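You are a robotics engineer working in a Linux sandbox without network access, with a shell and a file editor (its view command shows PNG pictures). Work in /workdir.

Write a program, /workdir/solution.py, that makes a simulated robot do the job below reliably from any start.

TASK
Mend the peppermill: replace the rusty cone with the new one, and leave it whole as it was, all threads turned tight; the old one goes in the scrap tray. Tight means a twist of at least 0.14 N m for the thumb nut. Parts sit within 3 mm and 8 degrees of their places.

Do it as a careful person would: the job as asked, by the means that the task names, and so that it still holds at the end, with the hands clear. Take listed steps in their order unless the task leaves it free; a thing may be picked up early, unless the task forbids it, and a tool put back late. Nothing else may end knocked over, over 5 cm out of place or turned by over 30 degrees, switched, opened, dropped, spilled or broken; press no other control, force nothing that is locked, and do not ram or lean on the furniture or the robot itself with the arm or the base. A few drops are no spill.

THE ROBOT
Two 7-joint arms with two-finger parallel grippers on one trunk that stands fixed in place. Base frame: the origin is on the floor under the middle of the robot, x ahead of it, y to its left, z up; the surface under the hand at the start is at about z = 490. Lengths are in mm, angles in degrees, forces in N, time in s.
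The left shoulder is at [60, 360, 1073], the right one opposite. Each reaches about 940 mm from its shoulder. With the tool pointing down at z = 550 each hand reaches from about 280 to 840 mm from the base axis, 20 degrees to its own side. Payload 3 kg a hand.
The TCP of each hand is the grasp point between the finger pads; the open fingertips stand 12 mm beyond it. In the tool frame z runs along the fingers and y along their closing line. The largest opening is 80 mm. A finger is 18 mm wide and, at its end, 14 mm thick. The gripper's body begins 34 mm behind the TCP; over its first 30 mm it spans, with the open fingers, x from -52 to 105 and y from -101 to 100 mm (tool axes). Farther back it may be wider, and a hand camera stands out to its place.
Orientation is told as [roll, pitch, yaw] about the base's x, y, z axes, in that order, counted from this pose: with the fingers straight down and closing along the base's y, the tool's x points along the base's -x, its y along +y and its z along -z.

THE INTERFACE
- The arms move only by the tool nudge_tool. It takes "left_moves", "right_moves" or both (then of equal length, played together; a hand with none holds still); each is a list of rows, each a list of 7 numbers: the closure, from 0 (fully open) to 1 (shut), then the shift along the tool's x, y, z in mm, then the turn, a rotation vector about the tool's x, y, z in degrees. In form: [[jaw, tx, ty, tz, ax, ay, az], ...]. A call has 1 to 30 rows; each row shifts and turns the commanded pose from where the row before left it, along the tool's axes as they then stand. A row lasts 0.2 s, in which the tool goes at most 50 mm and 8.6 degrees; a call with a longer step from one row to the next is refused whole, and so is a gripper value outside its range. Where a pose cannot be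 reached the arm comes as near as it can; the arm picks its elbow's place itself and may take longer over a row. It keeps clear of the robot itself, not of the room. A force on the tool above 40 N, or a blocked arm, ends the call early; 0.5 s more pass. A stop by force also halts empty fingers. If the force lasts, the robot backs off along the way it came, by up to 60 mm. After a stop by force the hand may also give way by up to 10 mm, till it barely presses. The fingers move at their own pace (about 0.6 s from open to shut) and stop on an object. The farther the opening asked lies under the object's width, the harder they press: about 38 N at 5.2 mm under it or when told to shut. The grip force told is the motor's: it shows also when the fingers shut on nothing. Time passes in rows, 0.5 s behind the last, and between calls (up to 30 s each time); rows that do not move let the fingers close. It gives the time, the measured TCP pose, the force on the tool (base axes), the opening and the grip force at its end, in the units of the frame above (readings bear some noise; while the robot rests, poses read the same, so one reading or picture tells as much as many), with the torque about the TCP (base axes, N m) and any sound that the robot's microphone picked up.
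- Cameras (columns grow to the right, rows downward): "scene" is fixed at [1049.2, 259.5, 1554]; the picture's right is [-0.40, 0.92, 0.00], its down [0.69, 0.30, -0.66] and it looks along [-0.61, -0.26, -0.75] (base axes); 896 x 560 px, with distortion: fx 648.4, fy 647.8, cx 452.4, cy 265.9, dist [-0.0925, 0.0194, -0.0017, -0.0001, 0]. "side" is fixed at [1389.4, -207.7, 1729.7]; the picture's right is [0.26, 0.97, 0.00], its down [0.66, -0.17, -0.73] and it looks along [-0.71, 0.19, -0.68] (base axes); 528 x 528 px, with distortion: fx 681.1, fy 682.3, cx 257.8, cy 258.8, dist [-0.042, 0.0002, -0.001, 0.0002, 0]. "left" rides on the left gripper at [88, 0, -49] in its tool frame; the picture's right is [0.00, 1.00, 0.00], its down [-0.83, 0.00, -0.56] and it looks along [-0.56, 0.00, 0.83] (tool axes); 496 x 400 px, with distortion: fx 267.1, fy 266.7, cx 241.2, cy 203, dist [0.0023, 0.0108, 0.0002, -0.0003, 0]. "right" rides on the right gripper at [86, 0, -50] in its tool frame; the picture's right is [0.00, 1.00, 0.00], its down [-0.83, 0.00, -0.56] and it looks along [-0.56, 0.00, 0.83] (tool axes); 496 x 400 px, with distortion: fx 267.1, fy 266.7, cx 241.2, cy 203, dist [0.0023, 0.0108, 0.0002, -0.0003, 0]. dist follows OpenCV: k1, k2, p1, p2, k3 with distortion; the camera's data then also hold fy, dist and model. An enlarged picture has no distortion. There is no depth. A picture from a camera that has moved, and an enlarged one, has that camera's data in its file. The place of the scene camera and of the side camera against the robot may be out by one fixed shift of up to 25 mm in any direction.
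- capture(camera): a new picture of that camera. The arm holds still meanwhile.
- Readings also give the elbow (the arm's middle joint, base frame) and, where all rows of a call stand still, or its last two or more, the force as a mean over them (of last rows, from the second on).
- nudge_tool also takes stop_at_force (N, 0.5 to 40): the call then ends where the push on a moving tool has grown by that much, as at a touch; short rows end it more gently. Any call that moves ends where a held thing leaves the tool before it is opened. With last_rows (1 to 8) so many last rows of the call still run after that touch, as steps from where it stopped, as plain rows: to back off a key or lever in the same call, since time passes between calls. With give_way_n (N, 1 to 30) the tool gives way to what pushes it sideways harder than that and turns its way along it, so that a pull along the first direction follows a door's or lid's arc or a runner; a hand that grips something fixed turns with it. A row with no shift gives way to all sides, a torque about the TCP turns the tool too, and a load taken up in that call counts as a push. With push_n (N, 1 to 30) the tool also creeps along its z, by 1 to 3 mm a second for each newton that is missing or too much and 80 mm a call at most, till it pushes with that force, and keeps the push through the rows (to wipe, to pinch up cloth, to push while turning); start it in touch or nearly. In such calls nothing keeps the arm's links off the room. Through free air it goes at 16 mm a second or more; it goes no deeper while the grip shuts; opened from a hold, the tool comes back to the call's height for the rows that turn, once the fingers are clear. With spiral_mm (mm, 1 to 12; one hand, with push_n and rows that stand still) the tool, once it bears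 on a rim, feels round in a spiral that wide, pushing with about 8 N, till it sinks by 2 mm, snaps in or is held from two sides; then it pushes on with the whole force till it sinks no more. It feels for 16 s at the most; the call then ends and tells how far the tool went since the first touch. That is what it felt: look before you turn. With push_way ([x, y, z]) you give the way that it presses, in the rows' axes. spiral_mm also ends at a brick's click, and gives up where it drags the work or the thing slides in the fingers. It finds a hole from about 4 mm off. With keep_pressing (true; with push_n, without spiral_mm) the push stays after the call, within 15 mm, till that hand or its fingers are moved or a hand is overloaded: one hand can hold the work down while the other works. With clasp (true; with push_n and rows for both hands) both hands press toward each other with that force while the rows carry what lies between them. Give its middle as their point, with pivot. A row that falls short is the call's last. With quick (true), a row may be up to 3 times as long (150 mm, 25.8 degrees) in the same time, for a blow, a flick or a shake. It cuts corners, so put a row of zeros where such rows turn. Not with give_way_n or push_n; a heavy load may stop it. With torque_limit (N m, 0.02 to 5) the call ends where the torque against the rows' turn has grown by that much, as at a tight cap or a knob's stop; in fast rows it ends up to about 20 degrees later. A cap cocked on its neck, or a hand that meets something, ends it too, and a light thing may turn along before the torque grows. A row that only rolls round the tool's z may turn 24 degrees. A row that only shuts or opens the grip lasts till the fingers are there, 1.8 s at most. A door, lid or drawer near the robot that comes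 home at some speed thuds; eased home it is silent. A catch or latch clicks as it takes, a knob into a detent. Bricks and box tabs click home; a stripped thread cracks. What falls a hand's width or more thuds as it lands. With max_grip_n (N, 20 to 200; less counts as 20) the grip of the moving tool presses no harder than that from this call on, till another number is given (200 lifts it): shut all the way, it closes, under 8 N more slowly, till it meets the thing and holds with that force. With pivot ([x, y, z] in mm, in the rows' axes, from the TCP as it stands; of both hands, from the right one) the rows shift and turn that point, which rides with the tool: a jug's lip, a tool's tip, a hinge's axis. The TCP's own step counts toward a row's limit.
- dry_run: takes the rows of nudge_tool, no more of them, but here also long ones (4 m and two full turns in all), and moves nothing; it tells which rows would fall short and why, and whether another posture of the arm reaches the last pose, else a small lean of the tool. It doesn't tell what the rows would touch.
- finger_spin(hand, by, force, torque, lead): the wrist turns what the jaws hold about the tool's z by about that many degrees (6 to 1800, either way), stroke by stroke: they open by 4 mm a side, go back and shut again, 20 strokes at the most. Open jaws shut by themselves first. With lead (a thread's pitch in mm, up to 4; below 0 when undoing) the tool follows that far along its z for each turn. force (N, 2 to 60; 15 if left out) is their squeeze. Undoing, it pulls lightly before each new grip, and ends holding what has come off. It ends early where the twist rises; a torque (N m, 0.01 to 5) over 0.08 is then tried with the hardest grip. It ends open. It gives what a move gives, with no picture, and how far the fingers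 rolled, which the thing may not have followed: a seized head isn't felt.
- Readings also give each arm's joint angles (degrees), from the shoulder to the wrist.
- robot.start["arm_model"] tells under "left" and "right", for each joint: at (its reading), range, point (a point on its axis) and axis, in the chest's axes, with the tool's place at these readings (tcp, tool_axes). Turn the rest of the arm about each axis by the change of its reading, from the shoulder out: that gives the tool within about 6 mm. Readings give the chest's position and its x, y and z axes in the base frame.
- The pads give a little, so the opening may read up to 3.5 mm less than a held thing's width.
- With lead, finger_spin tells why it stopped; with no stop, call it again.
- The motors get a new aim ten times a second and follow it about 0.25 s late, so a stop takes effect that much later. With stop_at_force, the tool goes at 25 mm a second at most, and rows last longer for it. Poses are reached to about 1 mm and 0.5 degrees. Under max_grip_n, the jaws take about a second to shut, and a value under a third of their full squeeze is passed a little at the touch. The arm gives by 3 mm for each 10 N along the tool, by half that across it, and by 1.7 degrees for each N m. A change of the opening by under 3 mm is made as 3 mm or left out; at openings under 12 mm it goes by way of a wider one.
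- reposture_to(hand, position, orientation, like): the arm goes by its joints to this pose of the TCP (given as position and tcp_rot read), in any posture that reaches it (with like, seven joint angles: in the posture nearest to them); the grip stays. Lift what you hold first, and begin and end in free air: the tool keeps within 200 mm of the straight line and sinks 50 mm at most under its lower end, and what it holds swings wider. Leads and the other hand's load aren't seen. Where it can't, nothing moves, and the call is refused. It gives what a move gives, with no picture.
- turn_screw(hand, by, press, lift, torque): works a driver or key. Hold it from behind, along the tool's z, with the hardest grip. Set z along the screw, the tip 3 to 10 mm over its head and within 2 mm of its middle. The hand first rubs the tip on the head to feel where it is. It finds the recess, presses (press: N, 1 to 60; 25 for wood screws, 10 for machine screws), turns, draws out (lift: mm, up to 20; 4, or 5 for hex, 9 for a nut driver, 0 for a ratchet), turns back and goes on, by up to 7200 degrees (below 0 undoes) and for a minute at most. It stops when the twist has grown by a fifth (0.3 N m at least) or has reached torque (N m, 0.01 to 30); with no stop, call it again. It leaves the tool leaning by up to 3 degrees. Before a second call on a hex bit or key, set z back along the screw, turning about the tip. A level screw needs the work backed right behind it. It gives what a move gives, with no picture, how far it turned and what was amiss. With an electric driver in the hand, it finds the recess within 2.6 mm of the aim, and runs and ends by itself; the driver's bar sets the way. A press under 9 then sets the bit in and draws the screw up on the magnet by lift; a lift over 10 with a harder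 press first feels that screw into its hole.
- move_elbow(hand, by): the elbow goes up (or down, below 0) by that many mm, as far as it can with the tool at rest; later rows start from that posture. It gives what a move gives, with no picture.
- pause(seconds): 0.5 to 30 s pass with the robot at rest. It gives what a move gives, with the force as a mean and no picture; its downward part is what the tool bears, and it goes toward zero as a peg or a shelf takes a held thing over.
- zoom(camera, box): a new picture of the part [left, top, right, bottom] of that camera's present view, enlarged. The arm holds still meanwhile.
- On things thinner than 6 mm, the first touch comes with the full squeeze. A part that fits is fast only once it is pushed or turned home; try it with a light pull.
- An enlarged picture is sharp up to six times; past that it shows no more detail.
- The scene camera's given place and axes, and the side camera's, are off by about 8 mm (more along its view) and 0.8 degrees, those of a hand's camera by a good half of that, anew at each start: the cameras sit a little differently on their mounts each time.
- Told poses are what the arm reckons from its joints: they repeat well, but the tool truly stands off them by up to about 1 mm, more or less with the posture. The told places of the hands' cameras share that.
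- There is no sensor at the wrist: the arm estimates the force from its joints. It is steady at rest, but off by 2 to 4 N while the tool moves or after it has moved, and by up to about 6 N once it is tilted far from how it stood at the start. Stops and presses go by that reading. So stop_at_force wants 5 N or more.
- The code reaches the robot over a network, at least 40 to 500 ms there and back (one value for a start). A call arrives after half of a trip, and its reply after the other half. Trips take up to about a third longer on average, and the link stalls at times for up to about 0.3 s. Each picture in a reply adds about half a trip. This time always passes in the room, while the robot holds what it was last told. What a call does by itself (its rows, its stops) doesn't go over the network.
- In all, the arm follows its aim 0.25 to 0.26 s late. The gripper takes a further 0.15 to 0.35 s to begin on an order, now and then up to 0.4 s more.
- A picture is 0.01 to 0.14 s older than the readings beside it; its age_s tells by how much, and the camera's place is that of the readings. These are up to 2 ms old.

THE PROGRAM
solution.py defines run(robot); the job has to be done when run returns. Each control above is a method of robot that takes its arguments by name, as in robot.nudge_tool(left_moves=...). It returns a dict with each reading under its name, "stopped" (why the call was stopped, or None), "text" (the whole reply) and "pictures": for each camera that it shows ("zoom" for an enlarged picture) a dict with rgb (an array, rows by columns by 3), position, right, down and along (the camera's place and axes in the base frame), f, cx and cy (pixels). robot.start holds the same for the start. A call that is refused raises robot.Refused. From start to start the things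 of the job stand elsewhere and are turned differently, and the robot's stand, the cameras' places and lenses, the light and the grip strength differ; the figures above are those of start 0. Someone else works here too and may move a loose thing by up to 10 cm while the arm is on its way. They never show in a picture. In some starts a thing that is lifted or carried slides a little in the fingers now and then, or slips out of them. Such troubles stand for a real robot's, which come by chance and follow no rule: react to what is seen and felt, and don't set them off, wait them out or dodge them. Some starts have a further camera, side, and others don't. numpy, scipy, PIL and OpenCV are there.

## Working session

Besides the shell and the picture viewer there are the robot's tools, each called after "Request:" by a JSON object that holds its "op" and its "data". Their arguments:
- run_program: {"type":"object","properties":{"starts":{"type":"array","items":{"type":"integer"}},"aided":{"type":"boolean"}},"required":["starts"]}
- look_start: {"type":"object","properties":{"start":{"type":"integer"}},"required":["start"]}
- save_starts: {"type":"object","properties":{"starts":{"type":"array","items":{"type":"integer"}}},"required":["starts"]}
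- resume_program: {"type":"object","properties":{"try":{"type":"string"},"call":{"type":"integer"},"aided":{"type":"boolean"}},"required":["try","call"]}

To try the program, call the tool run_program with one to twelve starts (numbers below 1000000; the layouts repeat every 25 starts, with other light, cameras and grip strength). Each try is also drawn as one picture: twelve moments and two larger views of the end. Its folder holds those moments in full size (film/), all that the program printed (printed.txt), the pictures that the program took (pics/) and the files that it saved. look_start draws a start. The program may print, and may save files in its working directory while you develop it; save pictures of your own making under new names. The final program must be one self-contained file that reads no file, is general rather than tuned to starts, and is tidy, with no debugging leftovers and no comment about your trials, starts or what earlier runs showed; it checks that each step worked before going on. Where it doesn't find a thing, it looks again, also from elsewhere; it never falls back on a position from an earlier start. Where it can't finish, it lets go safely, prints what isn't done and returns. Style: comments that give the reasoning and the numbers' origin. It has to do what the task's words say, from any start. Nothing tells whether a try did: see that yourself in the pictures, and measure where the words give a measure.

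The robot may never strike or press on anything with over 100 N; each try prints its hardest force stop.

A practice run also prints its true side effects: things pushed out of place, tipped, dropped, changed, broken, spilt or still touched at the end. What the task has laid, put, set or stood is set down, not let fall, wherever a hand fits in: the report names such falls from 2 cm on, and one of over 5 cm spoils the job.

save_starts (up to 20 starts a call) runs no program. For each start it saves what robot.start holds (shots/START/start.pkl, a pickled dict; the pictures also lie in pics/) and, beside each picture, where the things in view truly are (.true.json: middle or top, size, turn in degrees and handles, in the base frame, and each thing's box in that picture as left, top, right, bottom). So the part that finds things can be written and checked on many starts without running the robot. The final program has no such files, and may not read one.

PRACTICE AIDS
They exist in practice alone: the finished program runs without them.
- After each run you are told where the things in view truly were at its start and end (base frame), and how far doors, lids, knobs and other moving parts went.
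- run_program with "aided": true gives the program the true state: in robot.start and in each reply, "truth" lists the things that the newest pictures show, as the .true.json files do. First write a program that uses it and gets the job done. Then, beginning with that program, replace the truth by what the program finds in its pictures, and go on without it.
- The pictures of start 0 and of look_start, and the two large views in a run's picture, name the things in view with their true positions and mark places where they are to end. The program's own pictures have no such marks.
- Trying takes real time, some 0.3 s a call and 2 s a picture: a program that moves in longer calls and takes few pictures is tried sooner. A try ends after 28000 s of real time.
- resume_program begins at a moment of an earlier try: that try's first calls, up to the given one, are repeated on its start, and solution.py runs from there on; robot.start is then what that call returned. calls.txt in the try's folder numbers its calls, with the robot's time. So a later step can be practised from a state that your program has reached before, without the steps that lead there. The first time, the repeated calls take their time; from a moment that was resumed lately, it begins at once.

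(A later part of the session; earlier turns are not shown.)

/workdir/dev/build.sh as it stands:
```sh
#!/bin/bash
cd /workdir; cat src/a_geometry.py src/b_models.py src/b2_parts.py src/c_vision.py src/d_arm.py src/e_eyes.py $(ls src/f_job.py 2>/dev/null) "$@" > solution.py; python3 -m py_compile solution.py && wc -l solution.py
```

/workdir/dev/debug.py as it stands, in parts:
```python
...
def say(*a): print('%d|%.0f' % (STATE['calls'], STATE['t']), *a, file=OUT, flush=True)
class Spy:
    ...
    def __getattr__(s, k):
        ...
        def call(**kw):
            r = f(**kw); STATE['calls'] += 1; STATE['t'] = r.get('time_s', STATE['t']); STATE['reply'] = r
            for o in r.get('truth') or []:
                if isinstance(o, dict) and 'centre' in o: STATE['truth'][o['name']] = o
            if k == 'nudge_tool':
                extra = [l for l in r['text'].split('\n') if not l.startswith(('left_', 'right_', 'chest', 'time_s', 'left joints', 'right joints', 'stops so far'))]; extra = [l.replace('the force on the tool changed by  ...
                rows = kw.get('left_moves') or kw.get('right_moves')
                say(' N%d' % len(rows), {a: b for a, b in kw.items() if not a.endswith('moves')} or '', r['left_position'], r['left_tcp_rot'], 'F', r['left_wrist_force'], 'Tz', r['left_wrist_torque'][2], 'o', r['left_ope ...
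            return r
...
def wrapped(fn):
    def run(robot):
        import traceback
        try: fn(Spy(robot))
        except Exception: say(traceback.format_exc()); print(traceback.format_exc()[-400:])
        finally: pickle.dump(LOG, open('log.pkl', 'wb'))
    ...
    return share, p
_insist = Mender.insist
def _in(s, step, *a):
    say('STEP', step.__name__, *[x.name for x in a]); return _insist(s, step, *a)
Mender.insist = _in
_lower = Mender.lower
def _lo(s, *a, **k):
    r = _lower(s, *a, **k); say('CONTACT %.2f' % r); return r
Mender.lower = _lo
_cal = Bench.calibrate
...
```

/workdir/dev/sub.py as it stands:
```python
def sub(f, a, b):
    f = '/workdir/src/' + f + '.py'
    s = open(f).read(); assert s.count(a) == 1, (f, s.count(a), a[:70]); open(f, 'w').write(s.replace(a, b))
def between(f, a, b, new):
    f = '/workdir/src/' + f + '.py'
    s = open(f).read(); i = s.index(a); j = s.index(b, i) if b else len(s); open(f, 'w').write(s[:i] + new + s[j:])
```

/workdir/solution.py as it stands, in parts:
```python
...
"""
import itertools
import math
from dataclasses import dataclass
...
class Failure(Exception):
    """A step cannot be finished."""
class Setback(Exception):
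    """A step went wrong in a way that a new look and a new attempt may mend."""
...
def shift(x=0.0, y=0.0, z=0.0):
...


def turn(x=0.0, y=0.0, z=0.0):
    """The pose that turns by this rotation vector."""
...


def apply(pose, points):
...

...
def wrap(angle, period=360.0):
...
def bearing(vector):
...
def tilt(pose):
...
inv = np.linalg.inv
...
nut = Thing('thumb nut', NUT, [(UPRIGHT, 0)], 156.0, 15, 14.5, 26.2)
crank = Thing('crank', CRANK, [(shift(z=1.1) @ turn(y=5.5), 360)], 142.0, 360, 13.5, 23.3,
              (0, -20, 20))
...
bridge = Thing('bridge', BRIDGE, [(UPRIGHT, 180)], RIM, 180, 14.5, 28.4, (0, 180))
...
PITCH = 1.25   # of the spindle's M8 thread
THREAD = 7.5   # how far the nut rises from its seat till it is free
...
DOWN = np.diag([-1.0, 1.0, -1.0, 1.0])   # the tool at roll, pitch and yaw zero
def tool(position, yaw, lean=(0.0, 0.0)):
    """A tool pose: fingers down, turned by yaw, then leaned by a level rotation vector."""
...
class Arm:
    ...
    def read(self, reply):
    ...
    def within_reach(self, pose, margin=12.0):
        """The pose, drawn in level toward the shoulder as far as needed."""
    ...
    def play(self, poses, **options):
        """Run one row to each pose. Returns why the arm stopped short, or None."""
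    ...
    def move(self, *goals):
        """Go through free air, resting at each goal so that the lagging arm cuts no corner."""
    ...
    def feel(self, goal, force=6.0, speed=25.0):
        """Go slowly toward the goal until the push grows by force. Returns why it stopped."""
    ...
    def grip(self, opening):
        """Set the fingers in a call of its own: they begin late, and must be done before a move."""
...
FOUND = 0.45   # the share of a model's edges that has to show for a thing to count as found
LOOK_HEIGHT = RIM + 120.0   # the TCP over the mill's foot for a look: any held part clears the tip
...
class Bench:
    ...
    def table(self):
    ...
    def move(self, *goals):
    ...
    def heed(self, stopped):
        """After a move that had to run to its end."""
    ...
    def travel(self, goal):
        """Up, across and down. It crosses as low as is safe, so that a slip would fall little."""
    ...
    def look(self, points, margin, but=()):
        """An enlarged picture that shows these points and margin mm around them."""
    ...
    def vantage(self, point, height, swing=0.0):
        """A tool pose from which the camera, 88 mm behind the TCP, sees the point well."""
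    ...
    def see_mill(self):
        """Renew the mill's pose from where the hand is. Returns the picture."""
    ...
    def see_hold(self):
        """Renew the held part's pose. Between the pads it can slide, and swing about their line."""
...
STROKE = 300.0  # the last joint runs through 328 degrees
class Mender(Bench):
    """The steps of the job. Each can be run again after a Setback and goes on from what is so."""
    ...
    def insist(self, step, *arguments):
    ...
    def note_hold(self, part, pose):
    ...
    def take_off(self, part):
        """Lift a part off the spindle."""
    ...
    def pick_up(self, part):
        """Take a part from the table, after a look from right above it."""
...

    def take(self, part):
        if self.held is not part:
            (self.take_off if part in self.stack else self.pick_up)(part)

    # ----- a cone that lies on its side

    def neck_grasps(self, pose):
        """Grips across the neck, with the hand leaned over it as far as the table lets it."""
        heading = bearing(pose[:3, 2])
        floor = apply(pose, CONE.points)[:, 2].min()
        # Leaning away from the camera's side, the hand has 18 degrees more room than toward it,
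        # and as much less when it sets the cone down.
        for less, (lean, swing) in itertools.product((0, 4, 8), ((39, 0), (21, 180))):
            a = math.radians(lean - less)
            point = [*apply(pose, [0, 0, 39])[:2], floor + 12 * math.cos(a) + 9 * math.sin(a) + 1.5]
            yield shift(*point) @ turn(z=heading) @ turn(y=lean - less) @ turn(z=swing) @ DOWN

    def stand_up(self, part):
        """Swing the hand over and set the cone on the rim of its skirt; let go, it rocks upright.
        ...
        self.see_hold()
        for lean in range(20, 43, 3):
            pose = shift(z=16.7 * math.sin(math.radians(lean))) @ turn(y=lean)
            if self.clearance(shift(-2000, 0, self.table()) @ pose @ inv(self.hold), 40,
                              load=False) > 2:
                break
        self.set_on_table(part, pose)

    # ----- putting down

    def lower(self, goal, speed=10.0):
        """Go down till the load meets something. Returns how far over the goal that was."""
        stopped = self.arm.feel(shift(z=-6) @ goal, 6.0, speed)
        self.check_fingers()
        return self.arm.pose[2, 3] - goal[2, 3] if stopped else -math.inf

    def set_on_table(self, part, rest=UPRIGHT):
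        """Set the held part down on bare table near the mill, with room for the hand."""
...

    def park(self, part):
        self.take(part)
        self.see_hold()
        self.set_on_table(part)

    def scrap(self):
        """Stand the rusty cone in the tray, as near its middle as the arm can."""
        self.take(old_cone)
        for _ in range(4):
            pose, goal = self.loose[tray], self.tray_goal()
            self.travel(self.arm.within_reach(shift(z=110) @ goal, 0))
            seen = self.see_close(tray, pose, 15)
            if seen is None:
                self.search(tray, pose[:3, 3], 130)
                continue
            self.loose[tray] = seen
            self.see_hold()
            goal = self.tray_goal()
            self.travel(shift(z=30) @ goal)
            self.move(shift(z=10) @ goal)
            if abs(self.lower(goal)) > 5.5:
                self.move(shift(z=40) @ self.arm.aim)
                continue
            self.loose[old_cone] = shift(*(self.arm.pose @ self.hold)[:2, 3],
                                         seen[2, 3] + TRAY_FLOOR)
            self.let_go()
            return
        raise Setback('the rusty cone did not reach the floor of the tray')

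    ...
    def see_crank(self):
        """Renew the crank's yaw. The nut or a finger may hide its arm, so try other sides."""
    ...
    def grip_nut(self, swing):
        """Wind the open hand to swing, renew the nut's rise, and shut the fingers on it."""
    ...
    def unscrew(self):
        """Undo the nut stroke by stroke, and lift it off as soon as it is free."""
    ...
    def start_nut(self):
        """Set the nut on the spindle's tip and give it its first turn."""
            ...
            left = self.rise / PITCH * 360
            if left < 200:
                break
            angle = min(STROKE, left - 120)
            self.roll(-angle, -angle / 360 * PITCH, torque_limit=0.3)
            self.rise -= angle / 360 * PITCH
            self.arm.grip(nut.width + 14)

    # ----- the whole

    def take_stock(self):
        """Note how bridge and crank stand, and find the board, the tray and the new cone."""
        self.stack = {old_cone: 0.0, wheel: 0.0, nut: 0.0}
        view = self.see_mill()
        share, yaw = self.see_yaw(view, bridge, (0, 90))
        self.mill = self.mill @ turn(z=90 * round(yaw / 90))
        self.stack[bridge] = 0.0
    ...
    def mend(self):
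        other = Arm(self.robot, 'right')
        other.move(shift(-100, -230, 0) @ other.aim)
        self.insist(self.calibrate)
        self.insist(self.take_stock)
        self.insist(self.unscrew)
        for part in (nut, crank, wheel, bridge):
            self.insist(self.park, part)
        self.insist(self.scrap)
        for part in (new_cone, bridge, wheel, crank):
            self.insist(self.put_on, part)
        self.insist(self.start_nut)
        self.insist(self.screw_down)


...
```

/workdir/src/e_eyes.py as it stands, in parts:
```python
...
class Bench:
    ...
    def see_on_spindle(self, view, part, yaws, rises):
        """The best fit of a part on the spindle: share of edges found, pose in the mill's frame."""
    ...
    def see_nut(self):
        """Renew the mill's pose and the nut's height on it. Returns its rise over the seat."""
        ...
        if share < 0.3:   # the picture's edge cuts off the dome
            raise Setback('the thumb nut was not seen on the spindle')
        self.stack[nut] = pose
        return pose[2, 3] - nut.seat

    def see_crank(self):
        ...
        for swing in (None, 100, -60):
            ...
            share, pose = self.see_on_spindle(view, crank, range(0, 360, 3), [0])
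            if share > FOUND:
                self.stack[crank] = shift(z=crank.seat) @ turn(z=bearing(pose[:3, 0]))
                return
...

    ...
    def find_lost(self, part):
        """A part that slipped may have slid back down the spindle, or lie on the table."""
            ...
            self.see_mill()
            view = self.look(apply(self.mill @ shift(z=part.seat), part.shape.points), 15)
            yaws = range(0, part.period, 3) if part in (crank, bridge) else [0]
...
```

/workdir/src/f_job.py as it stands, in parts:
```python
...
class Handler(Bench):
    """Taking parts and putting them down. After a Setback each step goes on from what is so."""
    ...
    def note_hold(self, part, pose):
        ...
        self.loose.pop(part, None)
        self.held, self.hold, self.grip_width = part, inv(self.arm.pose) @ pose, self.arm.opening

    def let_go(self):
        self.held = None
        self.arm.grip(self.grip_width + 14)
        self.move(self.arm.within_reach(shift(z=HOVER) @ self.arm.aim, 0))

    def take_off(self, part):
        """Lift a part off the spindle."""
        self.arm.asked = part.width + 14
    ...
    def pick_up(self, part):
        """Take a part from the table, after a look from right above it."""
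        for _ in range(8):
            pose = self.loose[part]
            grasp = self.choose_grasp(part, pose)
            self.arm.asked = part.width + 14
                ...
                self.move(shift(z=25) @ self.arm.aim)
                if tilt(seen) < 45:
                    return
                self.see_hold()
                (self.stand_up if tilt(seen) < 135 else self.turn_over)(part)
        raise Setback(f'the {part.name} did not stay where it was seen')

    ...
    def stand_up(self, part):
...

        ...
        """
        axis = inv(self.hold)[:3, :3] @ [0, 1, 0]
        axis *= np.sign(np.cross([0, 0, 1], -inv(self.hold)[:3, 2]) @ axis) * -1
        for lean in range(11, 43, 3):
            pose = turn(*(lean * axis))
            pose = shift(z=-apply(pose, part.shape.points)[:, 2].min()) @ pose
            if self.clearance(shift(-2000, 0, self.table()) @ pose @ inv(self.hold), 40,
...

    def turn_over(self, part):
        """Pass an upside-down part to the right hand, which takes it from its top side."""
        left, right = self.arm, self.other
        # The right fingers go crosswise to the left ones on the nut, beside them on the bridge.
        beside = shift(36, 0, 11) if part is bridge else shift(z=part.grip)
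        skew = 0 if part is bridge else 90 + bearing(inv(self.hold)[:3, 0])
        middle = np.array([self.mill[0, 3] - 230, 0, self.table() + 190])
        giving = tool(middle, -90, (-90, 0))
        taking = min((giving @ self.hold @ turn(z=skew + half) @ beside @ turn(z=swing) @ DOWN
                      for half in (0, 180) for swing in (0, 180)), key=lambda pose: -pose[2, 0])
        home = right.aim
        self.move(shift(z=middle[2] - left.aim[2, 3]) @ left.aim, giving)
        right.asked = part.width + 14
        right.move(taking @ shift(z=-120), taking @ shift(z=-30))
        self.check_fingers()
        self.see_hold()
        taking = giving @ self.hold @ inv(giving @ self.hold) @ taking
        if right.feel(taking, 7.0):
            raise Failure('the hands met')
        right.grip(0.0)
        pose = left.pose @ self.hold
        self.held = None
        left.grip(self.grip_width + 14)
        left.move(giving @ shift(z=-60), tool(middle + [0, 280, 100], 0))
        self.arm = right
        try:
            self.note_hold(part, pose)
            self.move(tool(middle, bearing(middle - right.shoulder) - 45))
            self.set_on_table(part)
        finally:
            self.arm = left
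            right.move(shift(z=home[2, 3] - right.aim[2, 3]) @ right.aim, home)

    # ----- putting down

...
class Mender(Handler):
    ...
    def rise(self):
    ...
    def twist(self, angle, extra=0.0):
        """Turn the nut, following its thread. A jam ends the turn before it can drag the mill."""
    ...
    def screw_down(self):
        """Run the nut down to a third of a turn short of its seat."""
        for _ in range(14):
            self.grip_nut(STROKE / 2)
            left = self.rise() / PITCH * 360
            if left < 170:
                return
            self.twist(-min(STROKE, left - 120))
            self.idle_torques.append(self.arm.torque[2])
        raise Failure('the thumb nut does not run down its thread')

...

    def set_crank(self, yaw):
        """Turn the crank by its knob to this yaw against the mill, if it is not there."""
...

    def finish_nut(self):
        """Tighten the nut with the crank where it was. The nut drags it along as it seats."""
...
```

```bash
cd /workdir; python3 - <<'E'
exec(open('/workdir/dev/sub.py').read())
sub('a_geometry', "import itertools\n", "import contextlib\nimport itertools\n")
between('e_eyes', "            view = self.look(apply(self.mill @ shift(z=part.seat), part.shape.points), 15)", "            if share > FOUND:\n                self.stack[part] = pose", '''            sweep = np.vstack([apply(self.mill @ shift(z=part.seat) @ turn(z=yaw), part.shape.points)
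                               for yaw in range(0, 360, 90)])
            yaws = range(0, part.period, 3) if part in (crank, bridge) else [0]
            share, pose = self.see_on_spindle(self.look(sweep, 10), part, yaws,
                                              [0] if part is crank else range(10))
''')
sub('e_eyes', '''            raise Setback('the thumb nut was not seen on the spindle')''', '''            self.lost[nut] = self.mill[:3, 3]
            del self.stack[nut]
            raise Setback('the thumb nut was not seen on the spindle')''')
sub('f_job', '''        self.held, self.hold, self.grip_width = part, inv(self.arm.pose) @ pose, self.arm.opening
''', '''        self.held, self.hold, self.grip_width = part, inv(self.arm.pose) @ pose, self.arm.opening
        # The pads draw it onto their middle plane.
        between = part.handle if 25 < self.askew() < 135 else (0, 0, part.grip)
        self.hold[1, 3] -= apply(self.hold, between)[1]

    def askew(self):
        """The angle between the held part's axis and the hand's."""
        return tilt(self.hold @ DOWN)
''')
sub('f_job', '''        for _ in range(8):
            pose = self.loose[part]
''', '''        for _ in range(4):
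            pose = self.loose[part]
''')
sub('f_job', '''                if tilt(seen) < 45:
                    return
                self.see_hold()
                (self.stand_up if tilt(seen) < 135 else self.turn_over)(part)
''', '''                return
''')
sub('f_job', '''        axis = inv(self.hold)[:3, :3] @ [0, 1, 0]
        axis *= np.sign(np.cross([0, 0, 1], -inv(self.hold)[:3, 2]) @ axis) * -1
        for lean in range(11, 43, 3):
            pose = turn(*(lean * axis))
''', '''        axis = np.cross(inv(self.hold)[:3, 2], [0, 0, -1])
        for lean in range(20, 43, 3):
            pose = turn(*(lean * axis / np.linalg.norm(axis)))
''')
between('f_job', '    def turn_over', '    # ----- putting down', '''    def turn_over(self, part):
        """Pass an upside-down part to the right hand, which takes it from its top side."""
        left, right, home = self.arm, self.other, self.other.aim
        middle = np.array([self.mill[0, 3] - 230, 0, self.table() + 190])
        self.travel(tool(middle, 0))
        self.move(tool(middle, 0, (-90, 0)))
        self.see_hold()
        pose = left.pose @ self.hold
        # The right fingers go crosswise to the left ones on the nut, beside them on the bridge.
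        if part is bridge:
            grasp = tool(apply(pose, [0, 0, 11]) - [36, 0, 0], 0, (90, 0))
        else:
            grasp = tool(apply(pose, [0, 0, part.grip]), -90, (90, 0))
        right.asked = part.width + 14
        try:
            if right.move(grasp @ shift(z=-120), grasp @ shift(z=-35)) or right.feel(grasp, 7.0):
                right.move(grasp @ shift(z=-120))
                raise Setback('the hands met')
            right.grip(0.0)
            self.held = None
            left.grip(self.grip_width + 14)
            left.move(left.aim @ shift(z=-60), tool(middle + [0, 430, 100], 0))
            self.arm = right
            self.note_hold(part, pose)
            self.grip_width = 20.0   # the narrowest that is passed is the bridge's bar
            self.move(tool(middle, 0))
            while self.held:
                with contextlib.suppress(Setback):
                    self.set_on_table(part)
        finally:
            self.arm = left
            right.move(shift(z=max(middle[2] - right.aim[2, 3], 0)) @ right.aim, home)

''')
between('f_job', '    def take(self, part):', '    def park', '''    def take(self, part):
        """Get a part into the fingers, upright, from wherever it is."""
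        for _ in range(6):
            if part in self.lost:
                self.find_lost(part)
            if part in self.loose:
                self.pick_up(part)
            elif part is nut and part in self.stack:
                self.unscrew()
            elif part in self.stack:
                self.take_off(part)
            if self.askew() < 25:
                return
            self.see_hold()
            (self.stand_up if self.askew() < 135 else self.turn_over)(part)
        raise Failure(f'the {part.name} cannot be set upright')

''')
sub('f_job', '''        for _ in range(14):
            self.grip_nut(STROKE / 2)
            left = self.rise() / PITCH * 360
            if left < 170:
                return
            self.twist(-min(STROKE, left - 120))
''', '''        if nut in self.lost:
            self.find_lost(nut)
        if nut not in self.stack:
            self.start_nut()
        for _ in range(14):
            self.grip_nut(STROKE / 2)
            left = self.rise() / PITCH * 360
            if left < 170:
                self.arm.grip(nut.width + 14)
                return
            # As long as the thread may not have caught, the hand presses lightly.
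            self.twist(-min(STROKE, left - 120), -1.0 if self.rise() > THREAD - 0.7 else 0.0)
''')
between('f_job', '    def set_crank', '    # ----- the whole', '''    def crank_yaw(self):
        """Look at the mill from above. Returns the crank's yaw against it."""
        self.travel(self.vantage(self.mill[:3, 3], LOOK_HEIGHT + 15))
        self.see_mill()
        self.see_crank()
        return bearing(self.stack[crank][:3, 0])

    def set_crank(self, yaw):
        """Nudge the loose crank to this yaw, with the fingers astride its arm."""
        for _ in range(3):
            start = self.crank_yaw()
            angle = wrap(yaw - start)
            if abs(angle) < 2.5:
                return
            path = [self.mill @ turn(z=start + a) @ shift(35, 0, crank.seat + 14)
                    for a in np.linspace(0, angle, 2 + int(abs(angle) / 4))]
            # Leaning the hand 6 degrees gains 20 mm of reach.
            choices = [[pose @ turn(x=lean) @ turn(z=swing) @ DOWN for pose in path]
                       for lean in (0, 6, -6) for swing in (0, 180)]
            poses = next((poses for poses in choices if all(map(self.arm.reaches, poses))), None)
            if poses is None:
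                return
            self.arm.asked = 28.0
            self.move(self.arm.within_reach(shift(z=60) @ poses[0], 0), shift(z=20) @ poses[0])
            self.heed(self.arm.feel(poses[0], 7.0))
            self.arm.grip(14.5)   # the arm is 12.7 mm wide
            self.heed(self.arm.play(poses + poses[-1:] * 2))
            self.arm.grip(28.0)
            self.move(self.arm.within_reach(shift(z=60) @ self.arm.aim, 0))

    def fasten(self):
        """Screw the nut on tight, with the crank where it was."""
        drag = 4.0   # the nut takes the crank along by about this much as it seats
        for _ in range(3):
            self.insist(self.screw_down)
            self.insist(self.set_crank, self.yaws[crank] + drag)
            self.insist(self.tighten)
            off = wrap(self.insist(self.crank_yaw) - self.yaws[crank])
            if abs(off) < 6:
                return
            drag -= off
            self.insist(self.grip_nut, 0)
            self.twist(120)
        raise Failure('the crank does not stay in its place')

''')
sub('f_job', '''        self.insist(self.start_nut)
        self.finish_nut()
''', '''        self.fasten()
''')
s=open('/workdir/dev/debug.py').read()
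s=s.replace("_insist = Mender.insist","_insist = Handler.insist").replace("say('STEP', step.__name__, *[x.name for x in a])","say('STEP', step.__name__, *[getattr(x, 'name', x) for x in a])").replace("Mender.insist = _in","Handler.insist = _in")
s=s.replace("_lower = Mender.lower","_lower = Handler.lower").replace("Mender.lower = _lo","Handler.lower = _lo")
s=s.replace("""                say(' N%d' % len(rows), {a: b for a, b in kw.items() if not a.endswith('moves')} or '', r['left_position'], r['left_tcp_rot'], 'F', r['left_wrist_force'], 'Tz', r['left_wrist_torque'][2], 'o', r['left_opening'], r['left_gripper_force'], extra or '')""",
"""                h = 'left' if 'left_moves' in kw else 'right'
                say((' N%d' if h == 'left' else ' R%d') % len(rows), {a: b for a, b in kw.items() if not a.endswith('moves')} or '', r[h + '_position'], r[h + '_tcp_rot'], 'F', r[h + '_wrist_force'], 'Tz', r[h + '_wrist_torque'][2], 'o', r[h + '_opening'], r[h + '_gripper_force'], extra or '')""")
s=s.replace("print(traceback.format_exc()[-400:])","print('EXC', traceback.format_exc().strip().split('\\n')[-1][-200:])")
open('/workdir/dev/debug.py','w').write(s)
E
cat > dev/p3.py <<'E'

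def probe(robot):
    b = Mender(robot); b.mend(); say('DONE'); print('DONE')
run = wrapped(probe)
E
dev/build.sh dev/debug.py dev/p3.py; python3 -m pyflakes solution.py 2>/dev/null | head
```

```text
1634 solution.py
```

Request:
{"op": "run_program", "data": {"starts": [0,8,1,2,4,6], "aided": true}}

```text
start 0: the program ran to its end; ended at 770 s after 373 calls; force stops 0; side effects: none; picture: runs/016_start0/film.png
truly, at the start (base frame, mm): peppermill middle [718.0, 46.0, 866.0], turned -69.0 degrees; new cone middle [739.0, 168.0, 806.0], turned -175.0 degrees; mill bridge middle [722.0, 48.0, 908.0], turned -69.0 degrees; setting wheel middle [722.0, 48.0, 921.0], turned -69.0 degrees; mill crank middle [736.0, 10.0, 946.0], turned -69.0 degrees; thumb nut middle [722.0, 48.0, 951.0], turned -69.0 degrees; rusty cone middle [722.0, 48.0, 894.0], turned -69.0 degrees; scrap tray top [683.0, -125.0, 788.0], turned -89.0 degrees; scrap tray middle [683.0, -125.0, 795.0], turned -89.0 degrees
truly, at the end (base frame, mm): peppermill middle [718.0, 48.0, 866.0], turned -70.0 degrees; new cone middle [723.0, 50.0, 894.0], turned -76.0 degrees; mill bridge middle [722.0, 50.0, 908.0], turned -70.0 degrees; setting wheel middle [722.0, 49.0, 921.0], turned -71.0 degrees; mill crank middle [737.0, 12.0, 945.0], turned -69.0 degrees; thumb nut middle [722.0, 49.0, 951.0], turned -16.0 degrees; rusty cone middle [683.0, -124.0, 810.0], turned -69.0 degrees; scrap tray top [683.0, -125.0, 788.0], turned -89.0 degrees; green work board middle [754.0, 35.0, 777.0], turned -89.0 degrees; scrap tray middle [683.0, -125.0, 795.0], turned -89.0 degrees
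truly, parts that move: white mailer front wall turns from 90 (shut) to 0 (open) degrees: 0 at the start, 0 to 0 on the way, 0 at the end; white mailer right front ear turns from 90 (shut) to 0 (open) degrees: -0 at the start, -0 to -0 on the way, -0 at the end
Trying again: the new cone slipped out of the fingers.
DONE

start 8: the program ran to its end; ended at 391 s after 180 calls; force stops 0; side effects: none; picture: runs/016_start8/film.png
truly, at the start (base frame, mm): peppermill middle [768.0, 14.0, 866.0], turned -118.0 degrees; new cone middle [789.0, 163.0, 806.0], turned -138.0 degrees; mill bridge middle [771.0, 12.0, 908.0], turned -118.0 degrees; setting wheel middle [771.0, 12.0, 921.0], turned -118.0 degrees; mill crank middle [752.0, -24.0, 946.0], turned -118.0 degrees; thumb nut middle [771.0, 11.0, 951.0], turned -118.0 degrees; rusty cone middle [772.0, 12.0, 894.0], turned -118.0 degrees; scrap tray top [731.0, -153.0, 788.0], turned -87.0 degrees; scrap tray middle [731.0, -153.0, 795.0], turned -87.0 degrees
truly, at the end (base frame, mm): peppermill middle [765.0, 13.0, 866.0], turned -118.0 degrees; new cone middle [769.0, 12.0, 894.0], turned -75.0 degrees; mill bridge middle [752.0, 121.0, 790.0], turned -149.0 degrees; setting wheel middle [579.0, 124.0, 775.0], turned -118.0 degrees; mill crank middle [562.0, -73.0, 789.0], turned -114.0 degrees; thumb nut middle [595.0, 43.0, 781.0], turned 92.0 degrees; rusty cone middle [704.0, -153.0, 810.0], turned -121.0 degrees; scrap tray top [731.0, -153.0, 788.0], turned -87.0 degrees; green work board middle [799.0, 8.0, 777.0], turned -87.0 degrees; scrap tray middle [731.0, -153.0, 795.0], turned -87.0 degrees
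Trying again: the crank was not seen in the fingers.
Trying again: the bridge slipped out of the fingers.
EXC <run_path>.Failure: the hand cannot get at the bridge

start 1: the program ran to its end; ended at 661 s after 337 calls; force stops 0; side effects: none; picture: runs/016_start1/film.png
truly, at the start (base frame, mm): peppermill middle [759.0, 104.0, 866.0], turned -114.0 degrees; new cone middle [765.0, 272.0, 806.0], turned -56.0 degrees; mill bridge middle [763.0, 102.0, 908.0], turned -114.0 degrees; setting wheel middle [763.0, 102.0, 921.0], turned -114.0 degrees; mill crank middle [747.0, 65.0, 946.0], turned -114.0 degrees; thumb nut middle [763.0, 102.0, 951.0], turned -114.0 degrees; rusty cone middle [763.0, 102.0, 894.0], turned -114.0 degrees; scrap tray top [729.0, -72.0, 788.0], turned -90.0 degrees
truly, at the end (base frame, mm): peppermill middle [762.0, 104.0, 866.0], turned -114.0 degrees; new cone middle [766.0, 102.0, 894.0], turned 5.0 degrees; mill bridge middle [766.0, 101.0, 908.0], turned -114.0 degrees; setting wheel middle [766.0, 102.0, 921.0], turned -115.0 degrees; mill crank middle [750.0, 65.0, 945.0], turned -113.0 degrees; thumb nut middle [766.0, 102.0, 951.0], turned -55.0 degrees; rusty cone middle [730.0, -71.0, 810.0], turned -115.0 degrees; scrap tray top [729.0, -72.0, 788.0], turned -90.0 degrees; green work board middle [803.0, 87.0, 777.0], turned -90.0 degrees; scrap tray middle [729.0, -72.0, 795.0], turned -90.0 degrees
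truly, parts that move: white mailer front wall turns from 90 (shut) to 0 (open) degrees: 0 at the start, 0 to 0 on the way, 0 at the end
DONE

start 2: the program ran to its end; ended at 674 s after 331 calls; force stops 0; side effects: none; picture: runs/016_start2/film.png
truly, at the start (base frame, mm): peppermill middle [767.0, 52.0, 866.0], turned -72.0 degrees; new cone middle [707.0, 185.0, 806.0], turned -11.0 degrees; mill bridge middle [771.0, 54.0, 908.0], turned -72.0 degrees; setting wheel middle [771.0, 54.0, 921.0], turned -72.0 degrees; mill crank middle [784.0, 16.0, 946.0], turned -72.0 degrees; thumb nut middle [771.0, 54.0, 951.0], turned -72.0 degrees; rusty cone middle [771.0, 54.0, 894.0], turned -72.0 degrees; scrap tray top [701.0, -99.0, 788.0], turned -83.0 degrees; scrap tray middle [701.0, -99.0, 795.0], turned -83.0 degrees
truly, at the end (base frame, mm): peppermill middle [771.0, 54.0, 866.0], turned -72.0 degrees; new cone middle [775.0, 55.0, 894.0], turned 98.0 degrees; mill bridge middle [775.0, 55.0, 908.0], turned -72.0 degrees; setting wheel middle [775.0, 55.0, 921.0], turned -72.0 degrees; mill crank middle [788.0, 17.0, 945.0], turned -71.0 degrees; thumb nut middle [775.0, 55.0, 951.0], turned 62.0 degrees; rusty cone middle [701.0, -100.0, 810.0], turned -72.0 degrees; scrap tray top [701.0, -99.0, 788.0], turned -83.0 degrees; green work board middle [757.0, 66.0, 777.0], turned -83.0 degrees; scrap tray middle [701.0, -99.0, 795.0], turned -83.0 degrees
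DONE

start 4: the program ran to its end; ended at 602 s after 339 calls; force stops 0; side effects: none; picture: runs/016_start4/film.png
truly, at the start (base frame, mm): peppermill middle [792.0, 163.0, 866.0], turned -89.0 degrees; new cone middle [829.0, 389.0, 782.0], turned -2.0 degrees; mill bridge middle [796.0, 164.0, 908.0], turned -89.0 degrees; setting wheel middle [796.0, 164.0, 921.0], turned -89.0 degrees; mill crank middle [797.0, 123.0, 945.0], turned -89.0 degrees; thumb nut middle [796.0, 164.0, 951.0], turned -89.0 degrees; rusty cone middle [796.0, 164.0, 894.0], turned -89.0 degrees; scrap tray top [775.0, -28.0, 788.0], turned -90.0 degrees; scrap tray middle [775.0, -28.0, 795.0], turned -90.0 degrees
truly, at the end (base frame, mm): peppermill middle [791.0, 161.0, 866.0], turned -89.0 degrees; new cone middle [796.0, 161.0, 894.0], turned -1.0 degrees; mill bridge middle [796.0, 160.0, 908.0], turned -89.0 degrees; setting wheel middle [796.0, 161.0, 921.0], turned -89.0 degrees; mill crank middle [797.0, 121.0, 945.0], turned -89.0 degrees; thumb nut middle [796.0, 161.0, 951.0], turned -41.0 degrees; rusty cone middle [749.0, -24.0, 810.0], turned -89.0 degrees; scrap tray top [775.0, -28.0, 788.0], turned -90.0 degrees; green work board middle [850.0, 130.0, 777.0], turned -90.0 degrees; scrap tray middle [775.0, -28.0, 795.0], turned -90.0 degrees
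DONE

start 6: the program ran to its end; ended at 664 s after 313 calls; force stops 0; side effects: none; picture: runs/016_start6/film.png
truly, at the start (base frame, mm): peppermill middle [762.0, 12.0, 866.0], turned -74.0 degrees; new cone middle [799.0, 134.0, 806.0], turned -72.0 degrees; mill bridge middle [766.0, 14.0, 908.0], turned -74.0 degrees; setting wheel middle [766.0, 14.0, 921.0], turned -73.0 degrees; mill crank middle [778.0, -25.0, 945.0], turned -73.0 degrees; thumb nut middle [766.0, 14.0, 951.0], turned -74.0 degrees; rusty cone middle [766.0, 14.0, 894.0], turned -74.0 degrees; scrap tray top [742.0, -129.0, 788.0], turned -84.0 degrees
truly, at the end (base frame, mm): peppermill middle [762.0, 13.0, 866.0], turned -73.0 degrees; new cone middle [767.0, 14.0, 894.0], turned 35.0 degrees; mill bridge middle [766.0, 15.0, 908.0], turned -73.0 degrees; setting wheel middle [767.0, 14.0, 921.0], turned -68.0 degrees; mill crank middle [780.0, -24.0, 945.0], turned -70.0 degrees; thumb nut middle [766.0, 14.0, 951.0], turned -1.0 degrees; rusty cone middle [716.0, -132.0, 810.0], turned 67.0 degrees; scrap tray top [742.0, -129.0, 788.0], turned -84.0 degrees; green work board middle [800.0, 36.0, 777.0], turned -84.0 degrees; scrap tray middle [742.0, -129.0, 795.0], turned -84.0 degrees
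DONE
```

```bash
cd /workdir && ls && ls runs | tail -20 && wc -l src/*.py && cat src/a_geometry.py src/b_models.py src/b2_parts.py
```

```text
__pycache__
dev
pics
runs
shots
solution.py
src
start0
011_start0
011_start10
011_start4
012_start0
012_start3
013_start0
013_start10
013_start8
014_start0
014_start10
014_start8
015_start0
015_start10
015_start8
016_start0
016_start1
016_start2
016_start4
016_start6
016_start8
  183 src/a_geometry.py
   48 src/b2_parts.py
   68 src/b_models.py
  212 src/c_vision.py
  119 src/d_arm.py
  383 src/e_eyes.py
  535 src/f_job.py
 1548 total
"""Mend the peppermill with the left arm and its hand camera.

The mill is a stack on a fixed spindle: cone, bridge, setting wheel, crank, thumb nut. Only the
nut has a thread. The program unscrews it, lays the upper four parts out on the table, stands the
rusty cone in the scrap tray, and builds the stack up again over the new cone.

The metal parts mirror their surroundings, so their colour says little. They are found by their
edges instead: a model of each thing is fitted to the edges in enlarged pictures. Lengths are in
mm and angles in degrees; a pose is a 4 x 4 matrix from a thing's own frame to the base frame.
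"""
import contextlib
import itertools
import math
from dataclasses import dataclass

import cv2
import numpy as np
from scipy.ndimage import map_coordinates
from scipy.spatial.transform import Rotation


class Failure(Exception):
    """A step cannot be finished."""


class Setback(Exception):
    """A step went wrong in a way that a new look and a new attempt may mend."""


# ---------------------------------------------------------------------------------------- poses

def shift(x=0.0, y=0.0, z=0.0):
    pose = np.eye(4)
    pose[:3, 3] = x, y, z
    return pose


def turn(x=0.0, y=0.0, z=0.0):
    """The pose that turns by this rotation vector."""
    pose = np.eye(4)
    pose[:3, :3] = cv2.Rodrigues(np.radians([x, y, z]))[0]
    return pose


def apply(pose, points):
    return np.asarray(points) @ pose[:3, :3].T + pose[:3, 3]


def varied(pose, change):
    """The pose shifted by change[:3] along its own axes and turned by change[3:] about them."""
    return pose @ shift(*change[:3]) @ turn(*change[3:6])


def wrap(angle, period=360.0):
    return (angle + period / 2) % period - period / 2


def bearing(vector):
    return math.degrees(math.atan2(vector[1], vector[0]))


def tilt(pose):
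    return math.degrees(math.acos(np.clip(pose[2, 2], -1, 1)))


def apart(a, b):
    """The level distance between two poses."""
    return float(np.linalg.norm(a[:2, 3] - b[:2, 3]))


inv = np.linalg.inv


# --------------------------------------------------------------------------------------- shapes

def segment(a, b, step):
    """Points and directions along a straight edge."""
    count = max(1, round(np.linalg.norm(b - a) / step))
    return a + (np.arange(count)[:, None] + 0.5) / count * (b - a), np.tile(b - a, (count, 1))


class Lathe:
    """A turned body. Its profile lists (radius, height) upward; rings are its sharp edges."""

    def __init__(self, profile, rings, bore=-np.inf, at=(0.0, 0.0), outline=True):
        self.radii, self.heights = np.array(profile, float).T
        self.rings, self.bore, self.outline = rings, bore, outline
        self.at = np.array([*at, 0.0])

    def gap(self, points):
        """Roughly the distance of points from the body; below zero inside it."""
        x, y, z = np.moveaxis(points - self.at, -1, 0)
        r = np.hypot(x, y)
        return np.maximum.reduce([r - np.interp(z, self.heights, self.radii), self.bore - r,
                                  self.heights[0] - z, z - self.heights[-1]])

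    def _arc(self, radius, height, a):
        return (self.at + np.c_[radius * np.cos(a), radius * np.sin(a), 0 * a + height],
                np.c_[-np.sin(a), np.cos(a), 0 * a])

    def _circle(self, radius, height, step):
        count = max(8, int(2 * np.pi * radius / step))
        return self._arc(radius, height, np.linspace(0, 2 * np.pi, count, endpoint=False))

    def surface(self, step):
        count = 2 + int((self.heights[-1] - self.heights[0]) / step)
        heights = np.linspace(self.heights[0], self.heights[-1], count)
        return np.vstack([self._circle(np.interp(z, self.heights, self.radii), z, step)[0]
                          for z in heights])

    def edges(self, eye, step):
        """Points and directions of the rings, and of the outline as seen from the eye."""
        found = [self._circle(radius, height, step) for radius, height in self.rings]
        if not self.outline:
            return found
        x, y, z = eye - self.at
        toward, slopes = math.atan2(y, x), np.diff(self.radii) / np.diff(self.heights)
        # The line of sight grazes each face of the profile this far round from the eye's side.
        grazes = np.arccos(np.clip((self.radii[1:] + slopes * (z - self.heights[1:]))
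                                   / max(math.hypot(x, y), 1e-6), -1, 1))
        for k, side in itertools.product(range(len(slopes)), (-1, 1)):
            ends = np.c_[self.radii, self.heights][k:k + 2]
            if 0 < grazes[k] < np.pi:
                a = toward + side * grazes[k]
                found.append(segment(*(self.at + [r * np.cos(a), r * np.sin(a), h]
                                       for r, h in ends), step))
            # From one face to the next, the outline runs along the corner between them.
            radius, height = ends[0]
            if k and slopes[k] < slopes[k - 1] and (radius, height) not in self.rings:
                a = np.arange(*sorted(grazes[k - 1:k + 1]), step / radius)
                found.append(self._arc(radius, height, toward + side * a))
        return found


class Block:
    """A box between two corners; lines lists its sharp edges as pairs of end points."""

    def __init__(self, low, high, lines=()):
        self.low, self.high = np.minimum(low, high), np.maximum(low, high)
        self.lines = np.array(lines, float)

    def gap(self, points):
        return np.maximum(self.low - points, points - self.high).max(axis=-1)

    def surface(self, step):
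        ticks = [np.linspace(a, b, 2 + int((b - a) / step)) for a, b in zip(self.low, self.high)]
        points = np.stack(np.meshgrid(*ticks), -1).reshape(-1, 3)
        return points[self.gap(points) > -1e-6]

    def edges(self, eye, step):
        return [segment(a, b, step) for a, b in self.lines]


class Shape:
    """A thing as a set of pieces; step is the spacing of the points taken along its edges."""

    def __init__(self, step, *pieces):
        self.step, self.pieces = step, pieces
        self.points = np.vstack([piece.surface(min(4 * step, 8.0)) for piece in pieces])
        self.middle = (self.points.min(axis=0) + self.points.max(axis=0)) / 2
        self.size = float(np.linalg.norm(self.points - self.middle, axis=1).max())

    def gap(self, points):
        return np.min([piece.gap(points) for piece in self.pieces], axis=0)

    def hides(self, points, eye):
        """Which points the shape hides from the eye, all in the shape's own frame."""
        rays = eye - points
        length = np.linalg.norm(rays, axis=1, keepdims=True)
        rays = rays / length
        # Each ray is probed inside the shape's bounding ball, most finely near its start.
        nearest = ((self.middle - points) * rays).sum(axis=1, keepdims=True)
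        first = np.clip(nearest - self.size, 0.4, length)
        last = np.clip(nearest + self.size, 0.4, length)
        t = first + (last - first) * np.linspace(0, 1, 24) ** 1.5
        return (self.gap(points[:, None] + t[..., None] * rays[:, None]) < -0.2).any(axis=1)

    def edges(self, eye, coarse=1.0):
        """Points and directions of the edges that can be seen from the eye."""
        found = [e for piece in self.pieces for e in piece.edges(eye, self.step * coarse)]
        points, directions = (np.vstack(column) for column in zip(*found))
        seen = ~self.hides(points, eye)
        return points[seen], directions[seen]


def rails(x0, x1, half, z):
    """The two long edges of a bar along x."""
    return [[(x0, y, z), (x1, y, z)] for y in (-half, half)]


def frame(half_x, half_y, z, corner):
    """The four sides of a rectangle, short of its rounded corners."""
    return (rails(corner - half_x, half_x - corner, half_y, z)
            + [[(x, corner - half_y, z), (x, half_y - corner, z)] for x in (-half_x, half_x)])


# Sizes are measured on the things themselves, in enlarged pictures from several sides. Each
# frame has its origin on the axis at the thing's foot, z upward and x along the bar or arm.
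RIM, SPINDLE_TIP, BOARD_THICKNESS, TRAY_FLOOR = 118.0, 164.0, 14.0, 4.0
HOPPER_RADIUS, KNOB = 52.0, 80.0
MILL = Shape(
    3.0,
    Lathe([(22, 85), (40, 98), (52, 114), (52, RIM)], [(52, RIM), (46, RIM)], outline=False),
    Block((-64, -64, 0), (64, 64, 85), frame(64, 64, 85, 8)),
    Lathe([(4, RIM), (4, SPINDLE_TIP)], [], outline=False))
TRAY = Shape(
    3.0,
    Block((-45, -55, 0), (45, 55, TRAY_FLOOR)),
    *(Block((s * 41.6, -55, 0), (s * 45.3, 55, 21.8),
            [[(s * x, -45, 21.8), (s * x, 45, 21.8)] for x in (41.6, 45.3)]) for s in (-1, 1)),
    *(Block((-45, s * 51.6, 0), (45, s * 55.2, 21.8),
            [[(-35, s * y, 21.8), (35, s * y, 21.8)] for y in (51.6, 55.2)]) for s in (-1, 1)))
CONE = Shape(
    0.8,
    Lathe([(16.7, 0), (16.7, 4), (8.4, 23.5), (7.5, 24.5), (7.5, 42.9), (6.5, 44)],
          [(16.7, 0), (7.5, 42.9), (6.5, 44), (4.3, 44)], bore=4.3))
BRIDGE = Shape(
    1.0,
    Lathe([(14.5, 0), (14.5, 12.2), (14, 13)],
          [(14.5, 0.2), (14.5, 12.2), (14, 13), (9, 13), (8.2, 11.6)], bore=8.2),
    Block((-56, -10.9, 0), (56, 10.9, 6), rails(-52, 52, 10.9, 6) + rails(-52, 52, 10.9, 0.2)
          + [[(x, -7, z), (x, 7, z)] for x in (-56, 56) for z in (0.2, 6)]))
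WHEEL = Shape(
    1.0,
    Lathe([(18, 0), (18, 9.3), (17.4, 10)],
          [(18, 0.5), (18, 9.3), (17.4, 10), (5.15, 10), (4.35, 9.15)], bore=4.35))
CRANK = Shape(
    1.0,
    Lathe([(11.85, 0), (11.85, 13.2), (11.4, 14)],
          [(11.85, 0.4), (11.85, 13.2), (11.4, 14), (5.05, 14), (4.3, 13.15)], bore=4.3),
    Block((12, -6.35, 3.0), (86, 6.35, 6.3), rails(12, 76, 6.35, 6.3)),
    Lathe([(3.5, 6.3), (11.1, 27), (10.8, 35.5), (4.9, 40.6)], [(10.8, 35.5), (4.9, 40.6)],
          at=(KNOB, 0)))
NUT = Shape(
    0.7,
    Lathe([(13.6, 0), (13.6, 14.5), (13.4, 15.5), (10.8, 18.5), (8.8, 20.4), (5.5, 21.7),
           (2, 22.3)], [(5.1, 0), (13.45, 1.1), (13.4, 15.5)]))

PADS_OFF = 0.37   # the pads' middle plane lies this far along the tool's y


def fingers(opening):
    """The dark finger pads in the tool frame, with the edges that the hand camera sees."""
    pads = []
    for side in (-1, 1):
        inner, outer = (PADS_OFF + side * (opening / 2 + d) for d in (0.0, 9.3))
        first, last = inner + side * 2, outer - side * 2
        pads.append(Block((-9, inner, -5.85), (9, outer, 9), [
            [(9, first, 9), (9, last, 9)], [(9, first, -5.85), (9, last, -5.85)],
            [(-9, first, -5.85), (-9, last, -5.85)], [(9, outer, -5), (9, outer, 8)]]))
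    return Shape(0.5, *pads)


def finger_blocks(opening):
    """The whole fingers in the tool frame; they thicken outward toward the palm."""
    return [Block((-half, side * opening / 2, z0), (half, side * (opening / 2 + thick), z1))
            for side in (-1, 1) for half, thick, z0, z1 in ((9, 15, -6, 12), (11, 27, -34, -6))]


# The rest of the hand, each part grown by 6 mm for safety: palm, cameras on both sides, wrist.
PALM = Shape(2.0, Block((-38, -107, -110), (38, 107, -28)), Block((-58, -30, -110), (113, 30, -28)),
             Block((-80, -30, -110), (0, 30, -46)), Block((-90, -90, -180), (90, 90, -105)))
BOARD = Shape(10.0, Block((-215, -150, 0), (215, 150, BOARD_THICKNESS)))


@dataclass(eq=False)
class Thing:
    name: str
    shape: Shape
    rests: list           # the ways it lies on a level surface, as (pose, period of its yaw)
    seat: float = 0.0     # the height of its foot in the mill
    period: int = 360     # the turn after which it looks the same on the spindle
    grip: float = 0.0     # the TCP's height over its foot
    width: float = 0.0    # the opening that is read when the pads hold it
    skews: tuple = tuple(range(0, 360, 15))   # yaws of the tool against it that the fingers fit
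    handle: tuple = (0, 0, 0)   # where it is held when it has fallen over


UPRIGHT = np.eye(4)
# A fallen cone lies on the rim of its skirt and the end of its neck, 104 degrees from upright.
CONE_RESTS = [(UPRIGHT, 0), (shift(z=17) @ turn(y=104), 360)]
NUT_RESTS = [(UPRIGHT, 0), (shift(z=22.3) @ turn(x=180), 0), (shift(z=13.6) @ turn(y=90), 360)]
CRANK_RESTS = [(shift(z=0.8) @ turn(y=2.5), 360),
               *((shift(z=11.85) @ turn(x=roll), 360) for roll in (85, -85))]
# The wheel is the same on both faces.
WHEEL_RESTS = [(UPRIGHT, 0), (shift(z=18) @ turn(y=90), 180)]
BRIDGE_RESTS = [(UPRIGHT, 180), (shift(z=13) @ turn(x=180), 180)]

# The fingertips stand 12 mm beyond the TCP and are kept 1.5 mm or more over the part's foot.
# Bridge and cones are held higher, so that the palm stays over the spindle's tip.
nut = Thing('thumb nut', NUT, NUT_RESTS, 156.0, 15, 14.5, 26.2, handle=(0, 0, 8))
crank = Thing('crank', CRANK, CRANK_RESTS, 142.0, 360, 13.5, 22.8, (0, -20, 20), (KNOB, 0, 31))
wheel = Thing('setting wheel', WHEEL, WHEEL_RESTS, 132.0, 45, 13.5, 35.1, handle=(0, 0, 5))
bridge = Thing('bridge', BRIDGE, BRIDGE_RESTS, RIM, 180, 14.5, 27.8, (0, 180))
old_cone = Thing('rusty cone', CONE, CONE_RESTS, 88.0, 15, 45.0, 14.3, handle=(0, 0, 39))
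new_cone = Thing('new cone', CONE, CONE_RESTS, 88.0, 15, 45.0, 14.3, handle=(0, 0, 39))
tray = Thing('scrap tray', TRAY, [(UPRIGHT, 180)])
PITCH = 1.25   # of the spindle's M8 thread
THREAD = 7.5   # how far the nut rises from its seat till it is free
```

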